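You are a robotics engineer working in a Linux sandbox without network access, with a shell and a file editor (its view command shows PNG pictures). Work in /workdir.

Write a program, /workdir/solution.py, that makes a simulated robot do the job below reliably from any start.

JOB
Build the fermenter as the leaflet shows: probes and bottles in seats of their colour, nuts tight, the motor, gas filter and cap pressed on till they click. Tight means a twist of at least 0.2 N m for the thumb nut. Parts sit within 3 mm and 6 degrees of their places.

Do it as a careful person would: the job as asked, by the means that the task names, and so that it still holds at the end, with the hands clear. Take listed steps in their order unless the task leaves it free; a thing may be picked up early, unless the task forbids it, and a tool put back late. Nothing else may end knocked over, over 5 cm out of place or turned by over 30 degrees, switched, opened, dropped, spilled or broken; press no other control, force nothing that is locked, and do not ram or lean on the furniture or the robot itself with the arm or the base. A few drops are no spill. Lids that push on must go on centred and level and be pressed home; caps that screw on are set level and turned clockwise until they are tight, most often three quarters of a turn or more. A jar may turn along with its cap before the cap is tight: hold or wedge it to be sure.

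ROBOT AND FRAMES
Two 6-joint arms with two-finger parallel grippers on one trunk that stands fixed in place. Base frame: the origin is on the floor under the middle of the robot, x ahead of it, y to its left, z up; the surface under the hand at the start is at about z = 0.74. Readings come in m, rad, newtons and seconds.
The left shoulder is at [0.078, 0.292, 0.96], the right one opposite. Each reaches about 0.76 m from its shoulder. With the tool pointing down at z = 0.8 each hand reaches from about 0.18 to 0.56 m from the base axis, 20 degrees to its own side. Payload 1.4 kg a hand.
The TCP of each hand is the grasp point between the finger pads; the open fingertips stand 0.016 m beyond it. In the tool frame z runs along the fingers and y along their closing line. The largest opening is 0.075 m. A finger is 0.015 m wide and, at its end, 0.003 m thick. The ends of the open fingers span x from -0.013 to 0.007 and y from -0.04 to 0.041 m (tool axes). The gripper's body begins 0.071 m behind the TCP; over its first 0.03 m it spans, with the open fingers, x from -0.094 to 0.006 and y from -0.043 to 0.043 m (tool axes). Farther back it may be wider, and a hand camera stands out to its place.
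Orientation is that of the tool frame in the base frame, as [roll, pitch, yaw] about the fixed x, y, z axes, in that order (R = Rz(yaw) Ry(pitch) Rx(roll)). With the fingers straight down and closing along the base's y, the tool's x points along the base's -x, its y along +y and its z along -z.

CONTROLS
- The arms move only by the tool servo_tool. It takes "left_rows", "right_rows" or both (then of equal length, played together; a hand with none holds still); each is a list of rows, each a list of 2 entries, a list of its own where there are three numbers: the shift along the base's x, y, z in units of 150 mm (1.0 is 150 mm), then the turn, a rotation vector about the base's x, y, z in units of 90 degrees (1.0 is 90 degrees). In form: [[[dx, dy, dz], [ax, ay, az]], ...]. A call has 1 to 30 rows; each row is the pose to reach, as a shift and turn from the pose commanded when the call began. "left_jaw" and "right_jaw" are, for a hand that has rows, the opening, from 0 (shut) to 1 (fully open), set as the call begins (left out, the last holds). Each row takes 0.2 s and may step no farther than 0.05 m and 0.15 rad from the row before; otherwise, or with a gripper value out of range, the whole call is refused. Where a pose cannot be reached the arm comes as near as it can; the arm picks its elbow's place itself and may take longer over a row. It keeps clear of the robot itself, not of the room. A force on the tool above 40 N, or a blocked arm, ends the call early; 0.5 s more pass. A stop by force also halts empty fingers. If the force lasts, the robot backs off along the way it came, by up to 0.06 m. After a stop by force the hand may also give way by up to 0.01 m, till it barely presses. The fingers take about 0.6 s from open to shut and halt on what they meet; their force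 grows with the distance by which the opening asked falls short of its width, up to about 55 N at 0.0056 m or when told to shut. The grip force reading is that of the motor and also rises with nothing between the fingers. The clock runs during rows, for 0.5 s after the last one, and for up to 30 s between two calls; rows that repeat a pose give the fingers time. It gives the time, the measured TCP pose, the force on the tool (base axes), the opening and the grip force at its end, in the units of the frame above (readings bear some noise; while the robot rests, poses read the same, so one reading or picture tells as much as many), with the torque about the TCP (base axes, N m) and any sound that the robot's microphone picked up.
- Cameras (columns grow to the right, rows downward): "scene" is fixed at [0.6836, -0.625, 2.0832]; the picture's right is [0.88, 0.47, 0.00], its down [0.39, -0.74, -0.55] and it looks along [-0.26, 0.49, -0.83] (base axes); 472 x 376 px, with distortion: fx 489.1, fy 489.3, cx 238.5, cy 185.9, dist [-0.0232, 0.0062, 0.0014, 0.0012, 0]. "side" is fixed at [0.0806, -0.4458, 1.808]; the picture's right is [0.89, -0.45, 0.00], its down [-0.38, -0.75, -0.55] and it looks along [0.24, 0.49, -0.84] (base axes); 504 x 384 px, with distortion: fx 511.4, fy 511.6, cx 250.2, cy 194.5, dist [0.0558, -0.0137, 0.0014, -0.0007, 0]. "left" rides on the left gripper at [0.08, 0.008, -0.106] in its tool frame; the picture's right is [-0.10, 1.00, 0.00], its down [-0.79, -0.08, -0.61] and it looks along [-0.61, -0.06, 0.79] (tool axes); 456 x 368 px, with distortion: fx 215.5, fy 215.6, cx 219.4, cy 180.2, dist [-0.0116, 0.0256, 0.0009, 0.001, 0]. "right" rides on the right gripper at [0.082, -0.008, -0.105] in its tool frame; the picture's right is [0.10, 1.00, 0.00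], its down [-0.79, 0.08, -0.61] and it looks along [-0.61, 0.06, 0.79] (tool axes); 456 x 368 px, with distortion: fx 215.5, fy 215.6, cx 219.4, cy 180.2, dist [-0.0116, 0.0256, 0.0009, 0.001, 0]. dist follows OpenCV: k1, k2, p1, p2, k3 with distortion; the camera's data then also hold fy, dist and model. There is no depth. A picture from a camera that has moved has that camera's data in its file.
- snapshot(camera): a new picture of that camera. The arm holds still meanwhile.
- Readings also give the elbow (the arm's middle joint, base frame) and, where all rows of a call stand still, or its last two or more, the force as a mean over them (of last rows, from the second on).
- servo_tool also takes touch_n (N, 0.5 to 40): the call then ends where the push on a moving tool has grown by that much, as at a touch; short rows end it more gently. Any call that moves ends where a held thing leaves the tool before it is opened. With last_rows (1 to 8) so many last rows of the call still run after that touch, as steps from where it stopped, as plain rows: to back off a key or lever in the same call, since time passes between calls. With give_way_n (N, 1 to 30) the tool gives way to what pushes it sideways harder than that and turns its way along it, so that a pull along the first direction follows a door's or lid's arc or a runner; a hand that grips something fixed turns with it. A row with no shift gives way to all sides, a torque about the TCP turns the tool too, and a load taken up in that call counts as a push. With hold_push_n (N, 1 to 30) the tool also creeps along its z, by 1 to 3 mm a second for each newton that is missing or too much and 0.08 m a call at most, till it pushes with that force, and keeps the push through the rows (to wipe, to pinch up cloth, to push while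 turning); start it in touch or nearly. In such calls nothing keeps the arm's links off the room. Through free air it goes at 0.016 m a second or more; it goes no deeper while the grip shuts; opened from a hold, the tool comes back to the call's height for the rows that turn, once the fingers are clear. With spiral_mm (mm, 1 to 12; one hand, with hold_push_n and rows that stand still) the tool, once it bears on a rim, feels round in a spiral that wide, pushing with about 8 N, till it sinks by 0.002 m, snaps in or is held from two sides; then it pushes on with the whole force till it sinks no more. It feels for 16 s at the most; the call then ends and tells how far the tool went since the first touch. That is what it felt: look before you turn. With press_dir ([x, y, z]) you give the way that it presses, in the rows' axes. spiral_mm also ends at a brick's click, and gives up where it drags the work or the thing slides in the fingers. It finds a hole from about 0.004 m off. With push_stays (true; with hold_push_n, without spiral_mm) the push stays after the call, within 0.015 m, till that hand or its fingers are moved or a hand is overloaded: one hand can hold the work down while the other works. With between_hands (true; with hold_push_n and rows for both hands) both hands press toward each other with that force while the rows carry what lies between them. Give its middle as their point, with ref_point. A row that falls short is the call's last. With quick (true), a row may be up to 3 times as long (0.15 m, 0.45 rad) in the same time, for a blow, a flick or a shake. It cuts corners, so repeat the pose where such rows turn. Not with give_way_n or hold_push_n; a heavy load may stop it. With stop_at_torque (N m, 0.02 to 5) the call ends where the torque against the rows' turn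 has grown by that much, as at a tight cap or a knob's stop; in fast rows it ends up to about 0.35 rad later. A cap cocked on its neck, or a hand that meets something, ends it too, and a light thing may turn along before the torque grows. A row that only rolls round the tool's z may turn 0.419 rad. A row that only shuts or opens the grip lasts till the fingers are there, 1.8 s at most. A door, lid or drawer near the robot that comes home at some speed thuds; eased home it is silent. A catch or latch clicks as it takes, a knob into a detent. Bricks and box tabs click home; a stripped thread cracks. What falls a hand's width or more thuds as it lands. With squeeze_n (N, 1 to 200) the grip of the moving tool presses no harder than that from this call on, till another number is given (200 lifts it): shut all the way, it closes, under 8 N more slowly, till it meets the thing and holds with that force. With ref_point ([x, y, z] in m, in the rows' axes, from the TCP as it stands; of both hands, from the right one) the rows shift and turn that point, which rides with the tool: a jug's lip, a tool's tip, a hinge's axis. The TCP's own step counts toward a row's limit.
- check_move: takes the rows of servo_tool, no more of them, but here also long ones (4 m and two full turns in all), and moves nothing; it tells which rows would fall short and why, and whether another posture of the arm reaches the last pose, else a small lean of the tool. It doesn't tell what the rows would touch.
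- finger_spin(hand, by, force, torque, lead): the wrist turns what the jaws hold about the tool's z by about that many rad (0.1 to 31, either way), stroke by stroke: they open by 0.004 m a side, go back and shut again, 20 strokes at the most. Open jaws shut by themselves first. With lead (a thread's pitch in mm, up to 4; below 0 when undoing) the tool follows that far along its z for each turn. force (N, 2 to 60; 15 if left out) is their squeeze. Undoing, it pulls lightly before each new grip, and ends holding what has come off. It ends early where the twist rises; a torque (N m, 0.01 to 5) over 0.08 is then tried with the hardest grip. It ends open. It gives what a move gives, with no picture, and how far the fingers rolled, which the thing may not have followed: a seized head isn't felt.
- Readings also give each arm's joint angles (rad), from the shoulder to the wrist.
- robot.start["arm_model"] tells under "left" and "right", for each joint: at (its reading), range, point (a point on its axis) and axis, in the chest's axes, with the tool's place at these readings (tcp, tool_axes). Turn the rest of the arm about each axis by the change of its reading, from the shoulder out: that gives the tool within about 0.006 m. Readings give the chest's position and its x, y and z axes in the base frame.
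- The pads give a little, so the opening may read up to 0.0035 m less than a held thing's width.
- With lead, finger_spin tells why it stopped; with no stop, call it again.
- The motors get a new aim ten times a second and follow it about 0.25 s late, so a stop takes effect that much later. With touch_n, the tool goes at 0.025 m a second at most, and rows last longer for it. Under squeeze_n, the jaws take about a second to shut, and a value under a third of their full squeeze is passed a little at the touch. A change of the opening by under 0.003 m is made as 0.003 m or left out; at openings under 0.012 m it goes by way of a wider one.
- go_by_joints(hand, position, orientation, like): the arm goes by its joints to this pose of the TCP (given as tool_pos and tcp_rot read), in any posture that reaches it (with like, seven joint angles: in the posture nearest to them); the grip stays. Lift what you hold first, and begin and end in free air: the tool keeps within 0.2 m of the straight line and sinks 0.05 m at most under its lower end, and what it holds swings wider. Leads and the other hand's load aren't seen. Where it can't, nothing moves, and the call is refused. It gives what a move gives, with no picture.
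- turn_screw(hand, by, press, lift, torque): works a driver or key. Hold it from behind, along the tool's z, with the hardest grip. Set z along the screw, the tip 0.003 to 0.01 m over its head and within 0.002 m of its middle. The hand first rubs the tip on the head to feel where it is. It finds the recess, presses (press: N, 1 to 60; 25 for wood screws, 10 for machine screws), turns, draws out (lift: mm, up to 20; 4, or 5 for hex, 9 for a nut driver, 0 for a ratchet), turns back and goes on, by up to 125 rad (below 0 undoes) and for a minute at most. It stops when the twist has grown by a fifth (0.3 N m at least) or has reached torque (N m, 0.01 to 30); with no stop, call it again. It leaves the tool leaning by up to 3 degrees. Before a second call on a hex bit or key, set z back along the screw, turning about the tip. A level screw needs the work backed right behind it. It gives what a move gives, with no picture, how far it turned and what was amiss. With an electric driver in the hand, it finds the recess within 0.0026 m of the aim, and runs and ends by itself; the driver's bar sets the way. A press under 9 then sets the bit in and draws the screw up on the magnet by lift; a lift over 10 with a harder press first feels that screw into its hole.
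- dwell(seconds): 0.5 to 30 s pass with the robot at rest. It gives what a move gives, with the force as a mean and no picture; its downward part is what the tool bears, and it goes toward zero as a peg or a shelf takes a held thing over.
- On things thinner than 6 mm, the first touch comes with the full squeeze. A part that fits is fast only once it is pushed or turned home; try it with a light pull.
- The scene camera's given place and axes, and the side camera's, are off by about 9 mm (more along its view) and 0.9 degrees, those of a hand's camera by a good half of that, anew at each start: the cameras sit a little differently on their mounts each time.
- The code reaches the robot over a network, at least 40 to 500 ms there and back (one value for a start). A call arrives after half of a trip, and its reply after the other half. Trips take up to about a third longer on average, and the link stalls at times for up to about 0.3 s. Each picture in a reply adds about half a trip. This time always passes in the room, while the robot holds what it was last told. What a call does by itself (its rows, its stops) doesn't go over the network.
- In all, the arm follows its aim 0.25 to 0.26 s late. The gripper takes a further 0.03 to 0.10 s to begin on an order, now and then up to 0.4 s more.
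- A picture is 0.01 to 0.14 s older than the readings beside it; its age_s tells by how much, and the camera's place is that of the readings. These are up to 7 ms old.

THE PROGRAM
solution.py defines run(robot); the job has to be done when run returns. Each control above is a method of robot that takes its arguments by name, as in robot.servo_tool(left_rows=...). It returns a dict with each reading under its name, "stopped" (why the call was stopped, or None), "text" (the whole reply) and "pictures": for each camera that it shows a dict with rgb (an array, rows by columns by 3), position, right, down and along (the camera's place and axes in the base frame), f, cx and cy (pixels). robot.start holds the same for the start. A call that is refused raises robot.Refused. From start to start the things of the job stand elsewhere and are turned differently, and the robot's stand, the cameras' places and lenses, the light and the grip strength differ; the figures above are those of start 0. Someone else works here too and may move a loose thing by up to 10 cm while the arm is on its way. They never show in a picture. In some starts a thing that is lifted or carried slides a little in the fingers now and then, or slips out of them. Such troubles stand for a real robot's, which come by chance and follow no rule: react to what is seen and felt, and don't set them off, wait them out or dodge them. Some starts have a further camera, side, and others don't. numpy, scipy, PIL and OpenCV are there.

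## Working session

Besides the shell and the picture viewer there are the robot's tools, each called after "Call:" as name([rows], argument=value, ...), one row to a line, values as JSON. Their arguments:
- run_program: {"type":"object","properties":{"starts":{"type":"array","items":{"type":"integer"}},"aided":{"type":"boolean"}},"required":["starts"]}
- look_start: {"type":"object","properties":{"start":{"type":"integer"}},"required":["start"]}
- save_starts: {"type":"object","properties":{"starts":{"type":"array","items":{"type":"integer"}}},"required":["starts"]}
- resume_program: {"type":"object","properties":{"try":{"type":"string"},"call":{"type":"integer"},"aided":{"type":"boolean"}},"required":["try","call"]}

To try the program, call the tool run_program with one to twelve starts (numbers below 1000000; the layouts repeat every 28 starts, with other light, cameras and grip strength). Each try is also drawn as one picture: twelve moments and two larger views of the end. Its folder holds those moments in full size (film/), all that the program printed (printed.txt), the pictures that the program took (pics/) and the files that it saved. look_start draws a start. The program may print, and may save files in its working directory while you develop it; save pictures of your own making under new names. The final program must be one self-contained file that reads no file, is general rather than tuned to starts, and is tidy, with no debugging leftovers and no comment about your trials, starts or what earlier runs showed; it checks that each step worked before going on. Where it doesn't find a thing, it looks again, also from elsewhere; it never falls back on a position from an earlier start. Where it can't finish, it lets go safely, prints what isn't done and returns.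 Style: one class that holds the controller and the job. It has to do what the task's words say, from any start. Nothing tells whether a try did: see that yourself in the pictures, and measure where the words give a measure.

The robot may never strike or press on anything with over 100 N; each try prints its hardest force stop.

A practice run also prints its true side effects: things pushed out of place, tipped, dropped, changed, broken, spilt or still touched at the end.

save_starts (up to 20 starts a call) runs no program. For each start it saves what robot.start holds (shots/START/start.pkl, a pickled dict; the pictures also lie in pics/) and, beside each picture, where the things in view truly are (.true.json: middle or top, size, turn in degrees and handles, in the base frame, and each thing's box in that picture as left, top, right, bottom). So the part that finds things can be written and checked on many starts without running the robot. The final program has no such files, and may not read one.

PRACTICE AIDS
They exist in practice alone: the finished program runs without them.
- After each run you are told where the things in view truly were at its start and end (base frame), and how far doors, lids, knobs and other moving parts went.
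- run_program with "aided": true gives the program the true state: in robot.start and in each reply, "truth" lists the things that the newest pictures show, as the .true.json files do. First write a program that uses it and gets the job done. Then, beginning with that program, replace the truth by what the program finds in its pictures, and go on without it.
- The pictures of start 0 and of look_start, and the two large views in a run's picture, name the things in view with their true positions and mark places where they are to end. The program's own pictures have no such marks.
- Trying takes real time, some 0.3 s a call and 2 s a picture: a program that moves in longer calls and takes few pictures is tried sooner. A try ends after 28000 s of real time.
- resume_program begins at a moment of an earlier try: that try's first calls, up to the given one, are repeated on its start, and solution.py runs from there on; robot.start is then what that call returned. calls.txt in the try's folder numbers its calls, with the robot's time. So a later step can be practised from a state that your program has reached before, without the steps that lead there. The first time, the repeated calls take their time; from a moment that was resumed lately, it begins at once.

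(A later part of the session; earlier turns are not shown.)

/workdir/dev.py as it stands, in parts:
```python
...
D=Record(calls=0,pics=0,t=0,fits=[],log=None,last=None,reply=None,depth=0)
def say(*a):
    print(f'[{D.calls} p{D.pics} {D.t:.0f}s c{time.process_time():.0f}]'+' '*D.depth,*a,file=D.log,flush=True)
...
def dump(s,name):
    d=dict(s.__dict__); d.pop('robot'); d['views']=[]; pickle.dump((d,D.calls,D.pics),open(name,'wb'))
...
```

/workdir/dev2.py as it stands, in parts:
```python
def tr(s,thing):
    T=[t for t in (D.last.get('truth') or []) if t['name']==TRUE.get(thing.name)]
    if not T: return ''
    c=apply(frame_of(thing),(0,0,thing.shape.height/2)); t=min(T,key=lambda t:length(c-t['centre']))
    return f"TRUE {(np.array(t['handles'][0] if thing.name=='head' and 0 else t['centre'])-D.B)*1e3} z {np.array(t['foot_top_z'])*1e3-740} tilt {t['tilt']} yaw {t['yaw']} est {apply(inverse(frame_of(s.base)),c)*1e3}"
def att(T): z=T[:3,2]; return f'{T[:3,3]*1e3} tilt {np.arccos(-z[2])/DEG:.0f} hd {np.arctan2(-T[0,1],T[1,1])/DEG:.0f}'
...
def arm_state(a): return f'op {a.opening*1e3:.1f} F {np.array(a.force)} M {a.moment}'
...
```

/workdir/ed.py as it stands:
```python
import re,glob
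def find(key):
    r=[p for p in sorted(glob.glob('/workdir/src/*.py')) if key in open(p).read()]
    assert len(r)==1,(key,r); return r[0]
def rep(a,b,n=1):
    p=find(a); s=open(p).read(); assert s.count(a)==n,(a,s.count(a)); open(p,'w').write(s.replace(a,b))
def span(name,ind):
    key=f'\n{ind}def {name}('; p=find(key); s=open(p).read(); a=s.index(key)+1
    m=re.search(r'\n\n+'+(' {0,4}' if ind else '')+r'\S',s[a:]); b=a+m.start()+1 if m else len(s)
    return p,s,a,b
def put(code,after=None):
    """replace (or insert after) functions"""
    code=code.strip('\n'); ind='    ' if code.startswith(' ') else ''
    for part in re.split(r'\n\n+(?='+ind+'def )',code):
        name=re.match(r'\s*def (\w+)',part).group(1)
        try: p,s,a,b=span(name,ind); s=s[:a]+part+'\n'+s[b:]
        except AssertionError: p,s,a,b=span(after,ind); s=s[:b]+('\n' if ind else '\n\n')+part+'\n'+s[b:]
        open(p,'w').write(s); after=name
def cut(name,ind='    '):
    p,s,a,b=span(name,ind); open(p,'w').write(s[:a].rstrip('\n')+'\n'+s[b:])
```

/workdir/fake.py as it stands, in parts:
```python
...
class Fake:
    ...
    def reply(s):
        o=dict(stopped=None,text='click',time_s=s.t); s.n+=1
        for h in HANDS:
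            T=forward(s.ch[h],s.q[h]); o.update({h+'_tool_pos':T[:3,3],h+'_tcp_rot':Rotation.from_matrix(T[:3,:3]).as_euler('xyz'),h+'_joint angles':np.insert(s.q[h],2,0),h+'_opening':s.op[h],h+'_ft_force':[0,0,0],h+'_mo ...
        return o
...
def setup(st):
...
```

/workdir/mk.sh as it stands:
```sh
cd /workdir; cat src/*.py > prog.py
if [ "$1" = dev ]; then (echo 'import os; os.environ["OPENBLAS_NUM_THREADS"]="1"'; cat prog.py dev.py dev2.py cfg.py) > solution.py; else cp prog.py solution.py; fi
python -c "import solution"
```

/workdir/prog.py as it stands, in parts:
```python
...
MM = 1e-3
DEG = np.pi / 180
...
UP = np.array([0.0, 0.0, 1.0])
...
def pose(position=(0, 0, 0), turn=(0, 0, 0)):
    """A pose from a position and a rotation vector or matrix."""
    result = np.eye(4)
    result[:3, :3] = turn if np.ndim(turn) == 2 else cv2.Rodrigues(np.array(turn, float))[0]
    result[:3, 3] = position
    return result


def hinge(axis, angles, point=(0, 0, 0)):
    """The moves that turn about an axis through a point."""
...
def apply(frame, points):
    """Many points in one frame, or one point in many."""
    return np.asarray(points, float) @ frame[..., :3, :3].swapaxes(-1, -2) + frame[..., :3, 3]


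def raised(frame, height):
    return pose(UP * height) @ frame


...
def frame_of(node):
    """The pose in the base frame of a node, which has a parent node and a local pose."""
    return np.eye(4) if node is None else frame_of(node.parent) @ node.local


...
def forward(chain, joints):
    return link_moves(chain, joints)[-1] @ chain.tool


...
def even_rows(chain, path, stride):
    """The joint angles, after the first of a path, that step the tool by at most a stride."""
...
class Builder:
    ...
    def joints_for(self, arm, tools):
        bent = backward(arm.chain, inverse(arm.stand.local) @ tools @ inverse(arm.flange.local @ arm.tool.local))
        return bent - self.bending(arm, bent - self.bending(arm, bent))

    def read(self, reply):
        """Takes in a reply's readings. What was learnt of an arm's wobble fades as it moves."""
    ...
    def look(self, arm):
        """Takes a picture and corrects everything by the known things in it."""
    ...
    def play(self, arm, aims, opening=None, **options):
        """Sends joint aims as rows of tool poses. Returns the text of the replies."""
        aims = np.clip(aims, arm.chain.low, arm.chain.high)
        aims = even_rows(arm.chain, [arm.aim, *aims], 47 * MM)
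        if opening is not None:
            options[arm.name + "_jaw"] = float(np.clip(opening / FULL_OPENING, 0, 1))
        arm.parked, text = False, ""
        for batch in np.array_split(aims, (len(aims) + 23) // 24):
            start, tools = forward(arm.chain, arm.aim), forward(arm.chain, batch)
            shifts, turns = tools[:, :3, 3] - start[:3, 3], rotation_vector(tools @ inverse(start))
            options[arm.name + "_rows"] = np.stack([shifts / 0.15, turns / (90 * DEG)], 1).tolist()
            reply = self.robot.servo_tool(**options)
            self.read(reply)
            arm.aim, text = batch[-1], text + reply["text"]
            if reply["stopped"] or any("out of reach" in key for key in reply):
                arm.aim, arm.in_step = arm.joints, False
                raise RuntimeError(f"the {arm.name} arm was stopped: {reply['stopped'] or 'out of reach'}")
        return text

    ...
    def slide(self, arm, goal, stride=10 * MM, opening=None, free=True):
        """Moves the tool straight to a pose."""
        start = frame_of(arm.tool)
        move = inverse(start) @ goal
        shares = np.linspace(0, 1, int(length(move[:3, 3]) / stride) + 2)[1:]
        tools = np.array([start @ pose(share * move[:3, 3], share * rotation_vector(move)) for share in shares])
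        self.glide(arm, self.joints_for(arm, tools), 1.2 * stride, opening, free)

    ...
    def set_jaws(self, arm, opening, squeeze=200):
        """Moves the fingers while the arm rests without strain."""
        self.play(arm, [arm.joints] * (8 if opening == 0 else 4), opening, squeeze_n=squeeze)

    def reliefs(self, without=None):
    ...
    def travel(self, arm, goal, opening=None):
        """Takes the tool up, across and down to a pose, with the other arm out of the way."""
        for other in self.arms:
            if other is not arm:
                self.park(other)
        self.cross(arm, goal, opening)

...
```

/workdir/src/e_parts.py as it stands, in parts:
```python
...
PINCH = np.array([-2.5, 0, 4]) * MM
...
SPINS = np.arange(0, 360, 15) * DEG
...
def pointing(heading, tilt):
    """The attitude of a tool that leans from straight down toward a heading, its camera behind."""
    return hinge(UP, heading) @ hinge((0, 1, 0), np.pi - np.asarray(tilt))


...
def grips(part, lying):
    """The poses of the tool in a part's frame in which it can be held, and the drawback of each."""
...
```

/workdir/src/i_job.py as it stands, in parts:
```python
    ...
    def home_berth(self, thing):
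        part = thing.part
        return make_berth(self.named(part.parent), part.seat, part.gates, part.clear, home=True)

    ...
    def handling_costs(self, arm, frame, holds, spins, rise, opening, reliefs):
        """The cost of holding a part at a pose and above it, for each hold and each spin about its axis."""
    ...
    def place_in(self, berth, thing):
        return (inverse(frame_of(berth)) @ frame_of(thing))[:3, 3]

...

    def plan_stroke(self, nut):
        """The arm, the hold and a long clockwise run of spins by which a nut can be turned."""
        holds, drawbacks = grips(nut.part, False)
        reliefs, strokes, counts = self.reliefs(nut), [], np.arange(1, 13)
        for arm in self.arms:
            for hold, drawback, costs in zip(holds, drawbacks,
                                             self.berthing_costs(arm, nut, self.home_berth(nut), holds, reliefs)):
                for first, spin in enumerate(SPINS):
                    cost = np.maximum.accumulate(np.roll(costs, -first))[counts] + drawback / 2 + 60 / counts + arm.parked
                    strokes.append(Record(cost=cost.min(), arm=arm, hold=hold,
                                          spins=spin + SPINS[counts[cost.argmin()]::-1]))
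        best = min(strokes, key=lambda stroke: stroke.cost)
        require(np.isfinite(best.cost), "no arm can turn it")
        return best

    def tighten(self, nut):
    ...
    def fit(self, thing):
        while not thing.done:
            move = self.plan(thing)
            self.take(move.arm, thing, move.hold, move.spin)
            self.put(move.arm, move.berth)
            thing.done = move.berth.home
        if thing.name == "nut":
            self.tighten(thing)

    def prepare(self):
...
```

View /workdir/runs/016_start27/film.png

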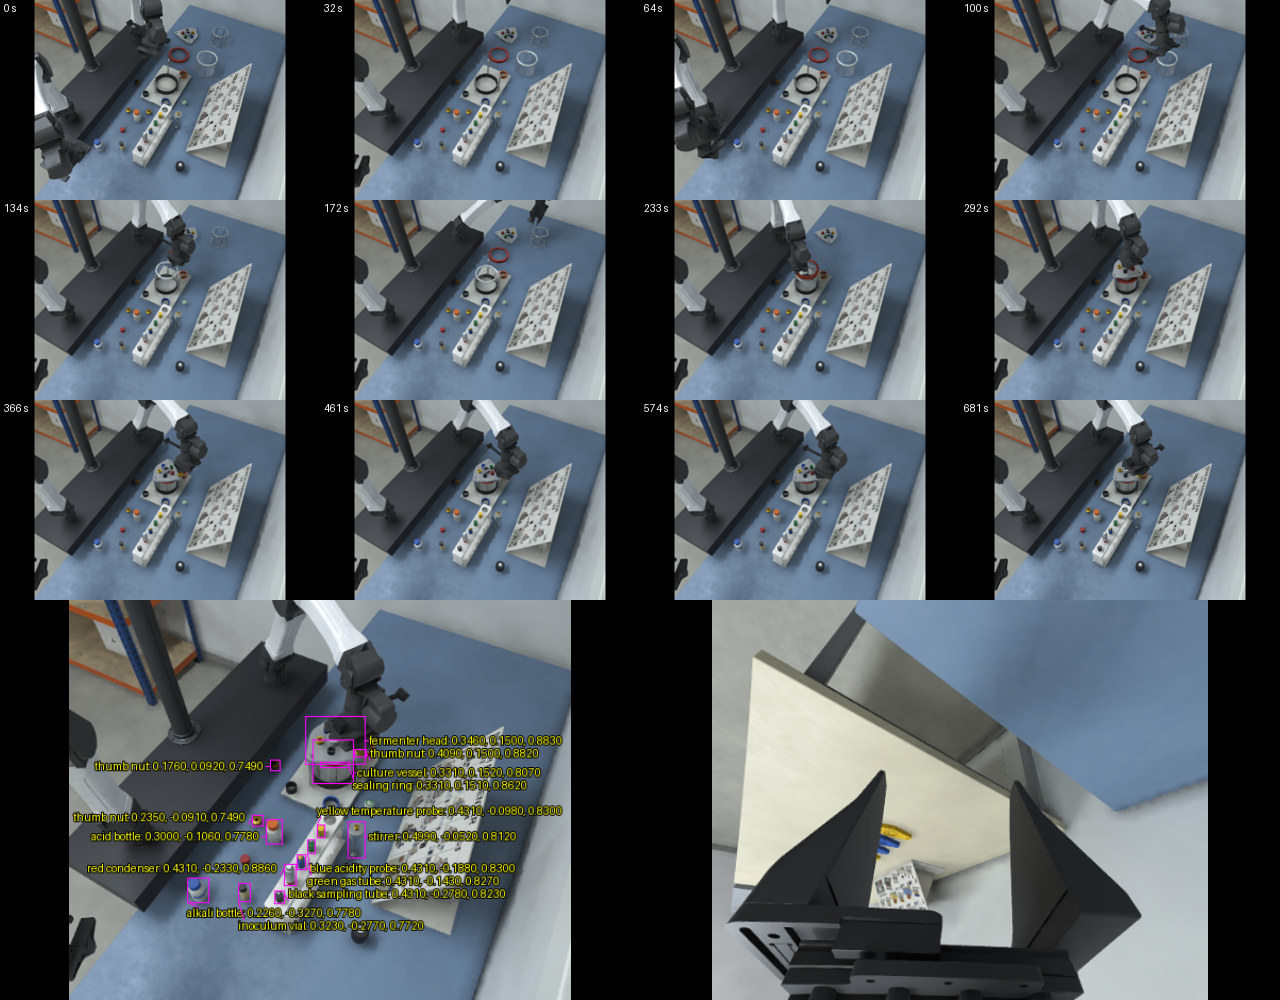

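```bash
cd /workdir && cat > t.py <<'E'
from ed import *
rep('aims = even_rows(arm.chain, [arm.aim, *aims], 47 * MM)','aims = even_rows(arm.chain, [arm.aim, *aims], (140 if options.get("quick") else 47) * MM)')
put('''
    def turn(self, arm, path, opening, **options):
        """Sets the fingers, then sweeps quickly through some joint angles."""
        ways = np.clip(np.gradient(path, axis=0) / 0.0008, -1, 1)
        aims = path + ways * np.where(ways > 0, *arm.lag)
        self.play(arm, [arm.joints, arm.joints, *aims, aims[-1], aims[-1]], opening, quick=True, **options)

    def run_down(self, nut, angle):
        stroke, berth = self.plan_stroke(nut), self.home_berth(nut)
        arm, opening = stroke.arm, nut.part.width + 12 * MM
        say('stroke',arm.name,stroke.cost,att(stroke.hold),stroke.spins[[0,-1]]/DEG)
        count = int(np.ceil(angle / np.ptp(stroke.spins)))
        spins = stroke.spins.mean() + np.linspace(0.5, -0.5, int(angle / count / 0.3) + 2) * angle / count

        def tools():
            return raised(frame_of(berth), self.place_in(berth, nut)[2]) @ hinge(UP, spins) @ stroke.hold

        self.travel(arm, raised(tools()[0], 30 * MM), opening)
        self.look(arm)
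        self.slide(arm, tools()[0], 7 * MM)
        for left in range(count)[::-1]:
            e=apply(frame_of(arm.tool) - tools()[0], PINCH)
            self.turn(arm, self.joints_for(arm, tools()), 0, squeeze_n=15)
            say('turned', e*1e3,(arm.aim-arm.joints)*1e3, arm_state(arm), D.reply[arm.name+'_finger_force'])
            nut.local = raised(nut.local, -1.25 * MM * angle / count / (2 * np.pi))
            if left:
                self.turn(arm, self.joints_for(arm, tools()[::-1]), opening, squeeze_n=200)
        self.set_jaws(arm, opening)
        self.slide(arm, raised(frame_of(arm.tool), 30 * MM), free=False)
        self.look(arm); say(tr(self,nut))

    def twist(self, nut, torque, most):
        stroke, berth = self.plan_stroke(nut), self.home_berth(nut)
        arm, opening = stroke.arm, nut.part.width + 12 * MM

        def tool(spin):
            return raised(frame_of(berth), self.place_in(berth, nut)[2]) @ hinge(UP, stroke.spins.mean()+most/2-spin) @ stroke.hold

        self.travel(arm, raised(tool(0), 30 * MM), opening)
        self.look(arm)
        self.slide(arm, tool(0), 7 * MM)
        self.set_jaws(arm, 0)
        q=arm.joints; off=q-self.joints_for(arm,tool(0))
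        for a in np.arange(0.02,most,0.02):
            t=self.play(arm,[self.joints_for(arm,tool(a))+off]*3)
            m=-np.array(arm.moment)@forward(arm.chain,arm.joints)[:3,2]
            say('twist',f'{a*1e3:.0f}',(arm.aim-arm.joints)*1e3,f'{m:.2f}',arm_state(arm))
            if m>torque: break
        self.set_jaws(arm, opening)
        self.slide(arm, raised(frame_of(arm.tool), 30 * MM), free=False)
        self.look(arm); say(tr(self,nut)); say(tr(self,self.parts[3]))
''',after='plan_stroke')
cut('tighten')
rep('''            self.tighten(thing)
''','''            self.run_down(thing, 5 * 2 * np.pi)
        if thing is self.parts[6]:
            dump(self,'stateT.pkl'); say('==== TW')
            tw(self)
''')
E
python t.py; cat > cfg.py <<'E'
STOP=7
def tw(s):
    for tq,most in ((.3,.5),(.3,.5),(.4,.5),(.4,.5)):
        for n in s.parts[4:7]: s.twist(n,tq,most)
    s.twist(s.parts[6],3,1.5)
E
./mk.sh dev
```

```text
(no output)
```

Call:
resume_program(try="015_start27", call=163, aided=true)

```text
start 27: the program ran to its end; ended at 448 s after 47 calls; force stops 0; side effects: none; picture: runs/017_start27/film.png
truly, at the start (base frame, m): culture vessel middle [0.474, 0.375, 0.792], turned 167.0 degrees; baffle cage middle [0.458, 0.646, 0.784], turned 73.0 degrees; sealing ring middle [0.285, 0.407, 0.748], turned -105.0 degrees; fermenter head middle [0.244, 0.606, 0.755], turned 104.0 degrees; stirrer middle [0.499, -0.052, 0.812], turned -142.0 degrees; blue acidity probe middle [0.431, -0.188, 0.83], turned -90.0 degrees; yellow temperature probe middle [0.431, -0.098, 0.83], turned -90.0 degrees; black sampling tube middle [0.431, -0.278, 0.823], turned -90.0 degrees; green gas tube middle [0.431, -0.143, 0.827], turned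 -90.0 degrees; red condenser middle [0.431, -0.233, 0.886], turned -90.0 degrees; acid bottle middle [0.3, -0.106, 0.778], turned -97.0 degrees; alkali bottle middle [0.226, -0.327, 0.778], turned 76.0 degrees; inoculum vial middle [0.323, -0.277, 0.772], turned -83.0 degrees; thumb nut middle [0.334, -0.048, 0.749], turned 143.0 degrees; thumb nut middle [0.176, 0.092, 0.749], turned -102.0 degrees; thumb nut middle [0.235, -0.091, 0.749], turned 170.0 degrees
truly, at the end (base frame, m): culture vessel middle [0.331, 0.152, 0.807], turned 134.0 degrees; sealing ring middle [0.331, 0.151, 0.856], turned 179.0 degrees; fermenter head middle [0.344, 0.15, 0.879], turned -90.0 degrees; stirrer middle [0.499, -0.052, 0.812], turned -142.0 degrees; blue acidity probe middle [0.431, -0.188, 0.83], turned -90.0 degrees; yellow temperature probe middle [0.431, -0.098, 0.83], turned -90.0 degrees; black sampling tube middle [0.431, -0.278, 0.823], turned -90.0 degrees; green gas tube middle [0.431, -0.143, 0.827], turned -90.0 degrees; red condenser middle [0.431, -0.233, 0.886], turned -90.0 degrees; acid bottle middle [0.3, -0.106, 0.778], turned -97.0 degrees; alkali bottle middle [0.226, -0.327, 0.778], turned 76.0 degrees; inoculum vial middle [0.323, -0.277, 0.772], turned -83.0 degrees; thumb nut middle [0.409, 0.15, 0.885], turned -88.0 degrees; thumb nut middle [0.176, 0.092, 0.749], turned -102.0 degrees; thumb nut middle [0.235, -0.091, 0.749], turned 170.0 degrees; stirrer motor middle [0.605, -0.233, 0.768], turned -72.0 degrees
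1518, in fit
    move = self.plan(thing)
  File "solution.py", line 1580, in <lambda>
    if old: setattr(Builder,name,lambda s,*a,**k:g(old,s,*a,**k))
                                                 ~^^^^^^^^^^^^^^
  File "solution.py", line 1641, in _
    m=old(s,thing,*a); say('plan',m.arm.name,f'cost {m.cost:.1f}',att(frame_of(thing)@hinge(UP,m.spin)@m.hold),'home' if m.berth.home else frame_of(m.berth)[:3,3]*1e3); return m
  File "solution.py", line 1335, in plan
    require(np.isfinite(best.cost), "no arm can take it")
    ~~~~~~~^^^^^^^^^^^^^^^^^^^^^^^^^^^^^^^^^^^^^^^^^^^^^^
  File "solution.py", line 813, in require
    raise RuntimeError(complaint)
RuntimeError: no arm can take it
```

```bash
cd /workdir; sed -n '/LET GO/,/STEP 5/p' runs/017_start27/log.txt | grep -v 'look l\|jaws' | cut -c1-200 | head -30; cat > t2.py <<'E'
from fake import *
for st in (2,7,8,15,16,17,18,19,24,27):
    b=setup(st)
    for p in b.parts:
        if p.name not in('nut','stirrer','vial','acid bottle','alkali bottle'): continue
        for q in b.parts: q.known=q.name not in('motor','cap','filter','vessel','cage','ring','head') and (p.name=='nut' or q.name!='nut')
        F=frame_of(p); holds,dr=grips(p.part,F[2,2]<.7); R=b.reliefs(p)
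        c=min((dr[:,None]+b.handling_costs(a,F,holds,SPINS,.04,p.part.width+.018,R)).min() for a in b.arms)
        if c<10: continue
        out=[]
        for roll in (0,10,20,30,45):
            best=(np.inf,)
            ch=list(itertools.product(range(-50,71,5),{roll,-roll}))
            H=np.array([pose((0,0,p.part.pinch))@hinge((1,0,0),r*DEG)@pointing(0,t*DEG)@pose(-PINCH) for t,r in ch])
            for a in b.arms:
                sp=np.arange(0,360,7.5)*DEG; C=b.handling_costs(a,raised(F,.013*np.sin(roll*DEG)),H,sp,.03,p.part.width+.010,R); i,j=np.unravel_index(C.argmin(),C.shape)
                best=min(best,(round(C.min(),1),a.name[0],ch[i],int(sp[j]/DEG),int(np.isfinite(C).sum())))
            out.append(' '.join(map(str,best)))
        print(st,p.name,F[:2,3]*1e3,p.local[:2,3]*1e3,f'{c:.0f}','|',' | '.join(out),flush=True)
E
timeout 500 python t2.py
```

```text
[185 p40 361s c1]  LET GO nut True in berth [-0.3  0.5  0.4] axis [2.2 1. ] TRUE [ 78.2  -0.3 151. ] z [141. 160.] tilt 0 yaw -112.0 est [ 77.6   0.6 151.3]
[185 p40 361s c2] stroke left 6.062507961410731 [-2.8  0.  21.8] tilt 5 hd -0 [435. 255.]
[186 p40 367s c2]  cross l [408.6 159.3 933.6] tilt 5 hd 75 err [-0.1 -1.6 -0.3]
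[188 p41 370s c2]  slide err [ 1.5 -0.5  0.2] op 38.8 F [ 0.8 -0.8  0.2] M [0.0, -0.01, -0.03]
[189 p41 373s c2] turned [ 1.5 -0.5  0.2] [  5.6 -21.2  23.8   6.2  -9.4 -18. ] op 27.2 F [ 2.2 -1.4  0.7] M [-0.01, -0.16, 0.06] 14.7
[191 p41 381s c2] turned [-2.7  0.5 -3.3] [  4.9 -23.1  14.5  17.1 -10.  -16.2] op 27.4 F [ 2.9 -1.1  0.2] M [0.0, -0.16, 0.06] 14.5
[193 p41 389s c2] turned [-2.6  0.2 -3.4] [  4.7 -24.2  13.1  16.9 -10.6 -12.2] op 27.6 F [ 3.5 -0.8  0.3] M [-0.03, -0.17, 0.06] 15.2
[195 p41 397s c2] turned [-3.   0.2 -3.4] [  4.6 -26.3  16.2  15.  -12.1 -16.3] op 27.6 F [ 3.1 -1.3  0.1] M [0.0, -0.17, 0.05] 14.9
[197 p41 405s c2] turned [-3.5  1.2 -3.3] [  4.1 -24.   16.3  15.8  -7.7 -16.8] op 27.6 F [ 3.2 -0.9  0.4] M [0.02, -0.12, 0.04] 14.2
[199 p41 413s c2] turned [-2.6  0.3 -3.1] [  3.4 -25.2  17.7  13.1 -12.5 -13.5] op 27.6 F [ 4.  -1.2  0.7] M [0.07, -0.03, 0.02] 14.7
[201 p41 421s c2] turned [-2.1  0.4 -3.4] [  3.1 -24.7  17.6  14.3 -10.7 -15.9] op 27.6 F [ 2.2 -1.9  0. ] M [0.03, -0.1, 0.06] 10.1
[203 p41 429s c2] turned [-2.4  0.2 -3.2] [  4.8 -25.4  17.5  14.2 -10.4 -16.1] op 27.4 F [ 3.4 -1.9  0.1] M [0.03, -0.06, 0.07] 13.3
[205 p41 436s c2] turned [-2.9  0.4 -3.9] [  3.  -26.6  18.2  14.  -10.1 -17.8] op 26.8 F [ 2.9 -1.5  1.1] M [-0.01, -0.21, 0.04] 12.5
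[207 p41 444s c2] turned [-2.9  0.3 -3. ] [  4.9 -22.7  14.1  16.6 -11.  -14.2] op 26.8 F [ 3.2 -1.4  0.8] M [0.0, -0.17, 0.05] 15.5
[209 p41 448s c2]  slide err [ 0.4 -0.5 -2.5] op 38.8 F [ 2.4 -0.9  0.1] M [0.0, -0.01, -0.03]
[210 p42 448s c2] TRUE [ 78.2  -0.3 145. ] z [135. 154.] tilt 0 yaw -88.0 est [ 77.9   0.1 144.5]
[210 p42 448s c2] ==== STEP 5 nut
2 nut [ 605. -327.] [ 174.2 -377.3] inf | inf | inf | inf | inf | inf
7 nut [ 576. -116.] [ 145.2 -316.3] inf | inf | inf | inf | inf | inf
15 nut [ 174. -275.] [-156.8 -275.3] inf | inf | 20.0 r (-15, -10) 0 1 | 20.2 r (-15, -20) 0 2 | 20.8 l (-15, -30) 0 1 | inf
15 stirrer [ 177.2 -242.3] [-153.6 -242.6] inf | inf | inf | inf | inf | inf
16 nut [643. -89.] [ 212.2 -239.3] inf | 10.9 r (50, 0) 67 2 | 1.7 r (40, -10) 75 8 | 1.4 r (30, -20) 82 32 | 7.0 r (-25, 30) 285 10 | inf
17 stirrer [ 661. -255.] [ 230.2 -355.4] inf | 2.3 r (45, 0) 45 15 | 1.1 r (40, -10) 52 55 | 0.3 r (30, -20) 59 133 | 0.0 r (0, 30) 270 307 | 0.1 r (5, -45) 82 372
24 nut [ 648. -262.] [ 217.2 -312.4] inf | inf | 3.1 r (35, -10) 75 17 | 1.0 r (0, -20) 82 85 | 3.2 r (-5, -30) 82 11 | inf
24 alkali bottle [ 683. -333.] [ 252.3 -383.3] 10 | 2.6 r (55, 0) 45 20 | 1.7 r (50, -10) 45 47 | 0.8 r (35, -20) 59 101 | 0.0 r (0, -30) 90 259 | 0.4 r (0, -45) 82 255
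```

```bash
cd /workdir
cat > cfg.py <<'E'
STOP=19
def tw(s):
    for tq,most in ((.25,.7),(.25,.7),(.35,.7)):
        for n in s.parts[4:7]: s.twist(n,tq,most)
    if D.start==14: s.twist(s.parts[6],3,1.0)
E
python - <<'E'
from ed import *
rep('np.arange(0.02,most,0.02)','np.arange(0.025,most,0.025)')
rep('''            if m>torque: break''','''            if m>torque or 'crack' in t: break''')
E
./mk.sh dev
```

```text
(no output)
```

Call:
run_program(starts=[14,10,5], aided=true)

```text
start 14: the program ran to its end; ended at 1542 s after 924 calls; force stops 0; side effects: ferm cooler is still touched; picture: runs/018_start14/film.png
truly, at the start (base frame, m): culture vessel middle [0.434, 0.316, 0.792], turned 170.0 degrees; baffle cage middle [0.595, 0.377, 0.784], turned 92.0 degrees; sealing ring middle [0.246, 0.335, 0.748], turned -87.0 degrees; fermenter head middle [0.284, 0.502, 0.755], turned -176.0 degrees; stirrer middle [0.507, 0.043, 0.812], turned 110.0 degrees; blue acidity probe middle [0.431, -0.238, 0.83], turned -90.0 degrees; yellow temperature probe middle [0.431, -0.148, 0.83], turned -90.0 degrees; black sampling tube middle [0.431, -0.328, 0.823], turned -90.0 degrees; green gas tube middle [0.431, -0.193, 0.827], turned -90.0 degrees; red condenser middle [0.431, -0.283, 0.886], turned -90.0 degrees; acid bottle middle [0.213, -0.285, 0.778], turned -174.0 degrees; alkali bottle middle [0.289, -0.404, 0.778], turned -35.0 degrees; inoculum vial middle [0.282, -0.168, 0.772], turned -86.0 degrees; thumb nut middle [0.232, -0.096, 0.749], turned 0.0 degrees; thumb nut middle [0.324, -0.103, 0.749], turned 69.0 degrees; thumb nut middle [0.203, -0.038, 0.749], turned 169.0 degrees
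truly, at the end (base frame, m): culture vessel middle [0.33, 0.099, 0.807], turned 159.0 degrees; baffle cage middle [0.33, 0.097, 0.804], turned 77.0 degrees; sealing ring middle [0.331, 0.098, 0.856], turned -72.0 degrees; fermenter head middle [0.345, 0.1, 0.879], turned -90.0 degrees; stirrer middle [0.332, 0.1, 0.854], turned 110.0 degrees; blue acidity probe middle [0.303, 0.121, 0.856], turned 30.0 degrees; yellow temperature probe middle [0.303, 0.078, 0.856], turned -60.0 degrees; black sampling tube middle [0.343, 0.066, 0.849], turned -60.0 degrees; green gas tube middle [0.344, 0.134, 0.853], turned -45.0 degrees; red condenser middle [0.428, -0.282, 0.887], turned -93.0 degrees; acid bottle middle [0.213, -0.285, 0.778], turned -174.0 degrees; alkali bottle middle [0.289, -0.404, 0.778], turned -35.0 degrees; inoculum vial middle [0.282, -0.168, 0.772], turned -86.0 degrees; thumb nut middle [0.304, 0.173, 0.884], turned -35.0 degrees; thumb nut middle [0.409, 0.1, 0.884], turned 68.0 degrees; thumb nut middle [0.304, 0.027, 0.884], turned 93.0 degrees
attr(Builder,name,lambda s,*a,**k:g(old,s,*a,**k))
                                                 ~^^^^^^^^^^^^^^
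  File "solution.py", line 1638, in _
    return old(s,thing)
  File "solution.py", line 1519, in fit
    self.take(move.arm, thing, move.hold, move.spin)
    ~~~~~~~~~^^^^^^^^^^^^^^^^^^^^^^^^^^^^^^^^^^^^^^^
  File "solution.py", line 1360, in take
    require(-4.5 * MM < arm.opening - part.width < 3 * MM and arm.opening > 0.7 * MM, "the fingers missed it")
    ~~~~~~~^^^^^^^^^^^^^^^^^^^^^^^^^^^^^^^^^^^^^^^^^^^^^^^^^^^^^^^^^^^^^^^^^^^^^^^^^^^^^^^^^^^^^^^^^^^^^^^^^^^
  File "solution.py", line 813, in require
    raise RuntimeError(complaint)
RuntimeError: the fingers missed it

start 10: the program ran to its end; ended at 1998 s after 1020 calls; force stops 0; side effects: ferm acid is still touched; picture: runs/018_start10/film.png
truly, at the start (base frame, m): culture vessel middle [0.442, 0.272, 0.792], turned -83.0 degrees; baffle cage middle [0.596, 0.396, 0.784], turned 153.0 degrees; sealing ring middle [0.265, 0.298, 0.748], turned -93.0 degrees; fermenter head middle [0.356, 0.519, 0.755], turned -80.0 degrees; stirrer middle [0.358, -0.499, 0.812], turned -28.0 degrees; blue acidity probe middle [0.481, -0.288, 0.83], turned -90.0 degrees; yellow temperature probe middle [0.481, -0.198, 0.83], turned -90.0 degrees; black sampling tube middle [0.481, -0.378, 0.823], turned -90.0 degrees; green gas tube middle [0.481, -0.243, 0.827], turned -90.0 degrees; red condenser middle [0.481, -0.333, 0.886], turned -90.0 degrees; acid bottle middle [0.341, -0.214, 0.778], turned 100.0 degrees; alkali bottle middle [0.644, -0.437, 0.778], turned 168.0 degrees; inoculum vial middle [0.247, -0.415, 0.772], turned 105.0 degrees; thumb nut middle [0.265, -0.356, 0.749], turned -3.0 degrees; thumb nut middle [0.252, -0.059, 0.749], turned 156.0 degrees; thumb nut middle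 [0.34, -0.282, 0.749], turned -150.0 degrees
truly, at the end (base frame, m): culture vessel middle [0.381, 0.048, 0.807], turned -113.0 degrees; baffle cage middle [0.379, 0.049, 0.804], turned 123.0 degrees; sealing ring middle [0.38, 0.049, 0.856], turned -138.0 degrees; fermenter head middle [0.394, 0.049, 0.879], turned -90.0 degrees; stirrer middle [0.38, 0.049, 0.854], turned 47.0 degrees; blue acidity probe middle [0.352, 0.07, 0.856], turned -45.0 degrees; yellow temperature probe middle [0.352, 0.029, 0.856], turned -59.0 degrees; black sampling tube middle [0.392, 0.015, 0.849], turned -45.0 degrees; green gas tube middle [0.392, 0.084, 0.853], turned -31.0 degrees; red condenser middle [0.417, 0.05, 0.912], turned -3.0 degrees; acid bottle middle [0.342, -0.213, 0.778], turned 100.0 degrees; alkali bottle middle [0.644, -0.437, 0.778], turned 168.0 degrees; inoculum vial middle [0.247, -0.415, 0.772], turned 105.0 degrees; thumb nut middle [0.354, -0.023, 0.884], turned -155.0 degrees; thumb nut middle [0.459, 0.05, 0.884], turned 104.0 degrees; thumb nut middle [0.354, 0.123, 0.884], turned -136.0 degrees
attr(Builder,name,lambda s,*a,**k:g(old,s,*a,**k))
                                                 ~^^^^^^^^^^^^^^
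  File "solution.py", line 1638, in _
    return old(s,thing)
  File "solution.py", line 1519, in fit
    self.take(move.arm, thing, move.hold, move.spin)
    ~~~~~~~~~^^^^^^^^^^^^^^^^^^^^^^^^^^^^^^^^^^^^^^^
  File "solution.py", line 1360, in take
    require(-4.5 * MM < arm.opening - part.width < 3 * MM and arm.opening > 0.7 * MM, "the fingers missed it")
    ~~~~~~~^^^^^^^^^^^^^^^^^^^^^^^^^^^^^^^^^^^^^^^^^^^^^^^^^^^^^^^^^^^^^^^^^^^^^^^^^^^^^^^^^^^^^^^^^^^^^^^^^^^
  File "solution.py", line 813, in require
    raise RuntimeError(complaint)
RuntimeError: the fingers missed it

start 5: the program ran to its end; ended at 249 s after 131 calls; force stops 0; side effects: ferm vessel is still touched; ferm gasket is still touched; picture: runs/018_start5/film.png
truly, at the start (base frame, m): culture vessel middle [0.454, 0.294, 0.792], turned -85.0 degrees; baffle cage middle [0.612, 0.344, 0.784], turned 141.0 degrees; sealing ring middle [0.259, 0.324, 0.748], turned -94.0 degrees; fermenter head middle [0.278, 0.523, 0.755], turned -127.0 degrees; stirrer middle [0.512, -0.381, 0.812], turned -19.0 degrees; blue acidity probe middle [0.431, -0.288, 0.83], turned -90.0 degrees; yellow temperature probe middle [0.431, -0.198, 0.83], turned -90.0 degrees; black sampling tube middle [0.431, -0.378, 0.823], turned -90.0 degrees; green gas tube middle [0.431, -0.243, 0.827], turned -90.0 degrees; red condenser middle [0.431, -0.333, 0.886], turned -90.0 degrees; acid bottle middle [0.258, -0.13, 0.778], turned 4.0 degrees; alkali bottle middle [0.572, -0.317, 0.778], turned 139.0 degrees; inoculum vial middle [0.367, -0.386, 0.772], turned 7.0 degrees; thumb nut middle [0.508, -0.26, 0.749], turned -148.0 degrees; thumb nut middle [0.352, -0.186, 0.749], turned 4.0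 degrees; thumb nut middle [0.33, -0.26, 0.749], turned 178.0 degrees
truly, at the end (base frame, m): culture vessel middle [0.332, 0.051, 0.807], turned -115.0 degrees; baffle cage middle [0.333, 0.053, 0.804], turned 76.0 degrees; sealing ring middle [0.331, 0.05, 0.865], turned -140.0 degrees; fermenter head middle [0.278, 0.523, 0.755], turned -127.0 degrees; stirrer middle [0.512, -0.381, 0.812], turned -19.0 degrees; blue acidity probe middle [0.431, -0.288, 0.83], turned -90.0 degrees; yellow temperature probe middle [0.431, -0.198, 0.83], turned -90.0 degrees; black sampling tube middle [0.431, -0.378, 0.823], turned -90.0 degrees; green gas tube middle [0.431, -0.243, 0.827], turned -90.0 degrees; red condenser middle [0.431, -0.333, 0.886], turned -90.0 degrees; acid bottle middle [0.258, -0.13, 0.778], turned 4.0 degrees; alkali bottle middle [0.572, -0.317, 0.778], turned 139.0 degrees; inoculum vial middle [0.367, -0.386, 0.772], turned 7.0 degrees; thumb nut middle [0.508, -0.26, 0.749], turned -148.0 degrees; thumb nut middle [0.352, -0.186, 0.749], turned 4.0 degrees; thumb nut middle [0.33, -0.26, 0.749], turned 178.0 degrees
  File "solution.py", line 1580, in <lambda>
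    if old: setattr(Builder,name,lambda s,*a,**k:g(old,s,*a,**k))
                                                 ~^^^^^^^^^^^^^^
  File "solution.py", line 1655, in _
    def _(old,s,arm,berth,*a): D.berth=berth; return old(s,arm,berth,*a)
                                                     ~~~^^^^^^^^^^^^^^^^
  File "solution.py", line 1386, in put
    require(self.place_in(berth, thing)[2] < 2.5 * MM, "it did not go all the way down")
    ~~~~~~~^^^^^^^^^^^^^^^^^^^^^^^^^^^^^^^^^^^^^^^^^^^^^^^^^^^^^^^^^^^^^^^^^^^^^^^^^^^^^
  File "solution.py", line 813, in require
    raise RuntimeError(complaint)
RuntimeError: it did not go all the way down
```

```bash
cd /workdir; python - <<'E'
import re
for st in (14,10):
    L=open(f'runs/018_start{st}/log.txt').read().split('==== TW')[1].split('==== STEP 7')[0].split('\n')
    o=[]
    for l in L:
        m=re.search(r'twist (\d+) \[(.*?)\] (\S+)',l)
        if m: o.append((int(m[1]),-float(m[2].split()[-1]),float(m[3])))
        elif 'REPLY' in l: print(l)
        elif 'TRUE' in l:
            if o: print(' '.join(f'{a}:{b:.0f}/{c:.2f}' for a,b,c in (o if len(o)<12 else o[:-6:3]+o[-6:]))); o=[]; print('   ',l[:110])
E
```

```text
25:18/-0.00 100:20/0.04 175:17/0.05 250:19/0.02 325:22/0.00 400:16/0.04 475:15/0.02 550:18/0.08 575:17/0.06 600:21/0.02 625:20/0.03 650:21/0.06 675:17/0.03
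    [383 p76 785s c39] TRUE [ 78.2  -0.3 145. ] z [135. 154.] tilt 0 yaw 145.0 est [ 78.1   0.1 144.8]
25:17/0.03 100:19/0.02 175:25/0.01 250:24/0.03 325:22/0.04 400:27/0.03 475:21/0.03 550:24/0.03 575:25/0.03 600:27/0.04 625:24/0.03 650:22/0.02 675:24/0.01
    [417 p78 828s c40] TRUE [-26.7  72.6 145. ] z [135. 154.] tilt 0 yaw 40.0 est [-26.5  73.5 144.9]
25:15/0.05 100:19/0.07 175:15/0.03 250:15/0.06 325:20/0.03 400:19/0.04 475:19/0.02 550:23/0.05 575:24/0.08 600:25/0.02 625:28/0.01 650:24/0.04 675:24/0.04
    [451 p80 871s c41] TRUE [-26.7 -73.3 145. ] z [135. 154.] tilt 0 yaw -139.0 est [-26.5 -73.1 144.9]
25:18/0.06 100:18/0.04 175:16/0.03 250:20/0.04 325:19/0.09 400:21/0.06 475:22/0.05 550:26/0.02 575:21/0.07 600:22/0.05 625:25/-0.01 650:23/0.02 675:23/0.05
    [485 p82 916s c42] TRUE [ 78.2  -0.3 144. ] z [135. 154.] tilt 0 yaw 106.0 est [ 78.1   0.2 144.7]
25:18/0.09 100:25/0.06 175:24/0.01 250:23/0.04 325:22/0.05 400:23/-0.01 475:25/0.05 550:20/0.06 575:20/0.04 600:22/0.01 625:23/0.01 650:24/0.03 675:24/0.06
    [519 p84 960s c44] TRUE [-26.7  72.6 144. ] z [135. 154.] tilt 0 yaw 2.0 est [-26.5  73.6 144.8]
25:18/0.05 100:20/0.04 175:16/0.06 250:24/0.03 325:20/0.07 400:21/0.04 475:23/0.06 550:22/0.04 575:24/0.09 600:24/0.05 625:23/0.01 650:26/0.05 675:27/0.00
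    [553 p86 1004s c45] TRUE [-26.7 -73.3 144. ] z [135. 154.] tilt 0 yaw -177.0 est [-26.5 -73.  144.9]
25:22/0.05 100:20/0.04 175:24/0.07 250:21/0.05 325:19/0.05 400:21/0.05 475:19/0.05 550:21/0.04 575:21/0.04 600:21/0.04 625:20/0.04 650:21/0.05 675:19/0.06
    [587 p88 1050s c46] TRUE [ 78.2  -0.3 144. ] z [135. 154.] tilt 0 yaw 68.0 est [ 78.    0.2 144.7]
25:16/0.05 100:24/0.03 175:22/0.02 250:24/0.05 325:20/0.03 400:25/0.04 475:27/0.05 550:23/0.03 575:24/0.06 600:19/0.06 625:23/0.04 650:24/0.06 675:21/0.03
    [621 p90 1093s c47] TRUE [-26.7  72.6 144. ] z [135. 154.] tilt 0 yaw -35.0 est [-26.5  73.6 144.8]
25:20/0.05 100:17/0.03 175:16/0.01 250:20/0.03 325:22/0.03 400:17/0.01 475:19/0.00 550:19/0.00 575:20/0.02 600:26/0.04 625:26/0.03 650:26/0.04 675:26/0.01
    [655 p92 1136s c48] TRUE [-26.7 -73.3 144. ] z [135. 154.] tilt 0 yaw 147.0 est [-26.5 -73.  144.9]
25:18/0.02 100:21/0.02 175:18/0.03 250:20/0.06 325:16/0.04 400:22/0.06 475:20/-0.00 550:24/0.07 625:22/0.03 700:23/0.05 775:26/0.01 850:22/0.01 875:24/0.01 900:25/0.06 925:25/0.03 950:25/0.08 975:25/0.04
    [701 p94 1195s c49] TRUE [-26.7 -73.3 144. ] z [135. 154.] tilt 0 yaw 93.0 est [-26.5 -73.  144.8]
25:17/0.08 100:19/0.17 175:22/0.11 250:17/0.11 325:18/0.07 400:21/0.16 475:21/0.15 550:22/0.14 575:22/0.17 600:23/0.16 625:25/0.12 650:21/0.15 675:21/0.15
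    [378 p59 856s c28] TRUE [ 78.3  -0.3 145. ] z [135. 154.] tilt 0 yaw 178.0 est [ 78.    0.2 145. ]
25:17/0.03 100:21/0.05 175:22/0.04 250:22/0.04 325:19/0.03 400:22/0.05 475:17/0.07 550:21/0.10 575:18/0.06 600:19/0.09 625:20/0.07 650:19/0.06 675:16/0.06
    [412 p61 909s c29] TRUE [-26.7  72.7 145. ] z [135. 154.] tilt 0 yaw -61.0 est [-26.7  73.5 144.5]
25:-14/0.08 100:-16/0.05 175:-14/0.06 250:-18/0.06 325:-18/0.07 400:-14/0.04 475:-16/0.04 550:-17/0.02 575:-15/0.06 600:-21/0.07 625:-19/0.08 650:-18/0.07 675:-18/0.04
    [448 p63 971s c31] TRUE [-26.7 -73.3 145. ] z [135. 154.] tilt 0 yaw -81.0 est [-26.8 -73.  145. ]
25:16/0.13 100:22/0.20 175:24/0.14 250:23/0.16 325:24/0.16 400:25/0.13 475:25/0.14 550:21/0.13 575:23/0.19 600:25/0.14 625:22/0.15 650:23/0.13 675:25/0.17
    [485 p65 1035s c32] TRUE [ 78.3  -0.3 144. ] z [135. 154.] tilt 0 yaw 141.0 est [ 78.    0.2 145. ]
25:19/0.04 100:18/0.10 175:16/0.06 250:22/0.07 325:17/0.02 400:22/0.06 475:18/0.04 550:18/0.03 575:20/0.06 600:20/0.05 625:19/0.07 650:19/0.04 675:22/0.03
    [519 p67 1089s c33] TRUE [-26.7  72.7 144. ] z [135. 154.] tilt 0 yaw -98.0 est [-26.7  73.6 144.5]
25:-16/0.07 100:-16/0.07 175:-18/0.04 250:-19/0.03 325:-20/0.03 400:-19/0.04 475:-18/0.02 550:-18/0.04 575:-17/0.00 600:-18/0.06 625:-16/0.07 650:-19/0.07 675:-18/0.03
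    [555 p69 1150s c34] TRUE [-26.7 -73.3 144. ] z [135. 154.] tilt 0 yaw -119.0 est [-26.6 -73.  144.9]
25:17/0.18 100:22/0.14 175:22/0.14 250:19/0.19 325:25/0.21 400:23/0.19 475:20/0.14 550:21/0.19 575:21/0.18 600:26/0.17 625:21/0.12 650:28/0.22 675:19/0.20
    [592 p71 1214s c35] TRUE [ 78.3  -0.3 144. ] z [135. 154.] tilt 0 yaw 104.0 est [ 78.    0.2 144.9]
25:15/0.05 100:20/0.04 175:23/0.05 250:21/0.07 325:19/0.04 400:16/0.06 475:16/0.08 550:19/0.08 575:16/0.05 600:18/0.07 625:17/0.08 650:19/0.08 675:15/0.05
    [626 p73 1267s c36] TRUE [-26.7  72.7 144. ] z [135. 154.] tilt 0 yaw -136.0 est [-26.7  73.7 144.5]
25:-13/0.06 100:-18/0.03 175:-21/0.01 250:-15/0.08 325:-17/0.04 400:-16/0.08 475:-20/0.07 550:-13/0.06 575:-18/0.05 600:-18/0.06 625:-16/0.03 650:-14/0.07 675:-18/0.03
    [662 p75 1328s c37] TRUE [-26.7 -73.3 144. ] z [135. 154.] tilt 0 yaw -155.0 est [-26.6 -73.  144.8]
```

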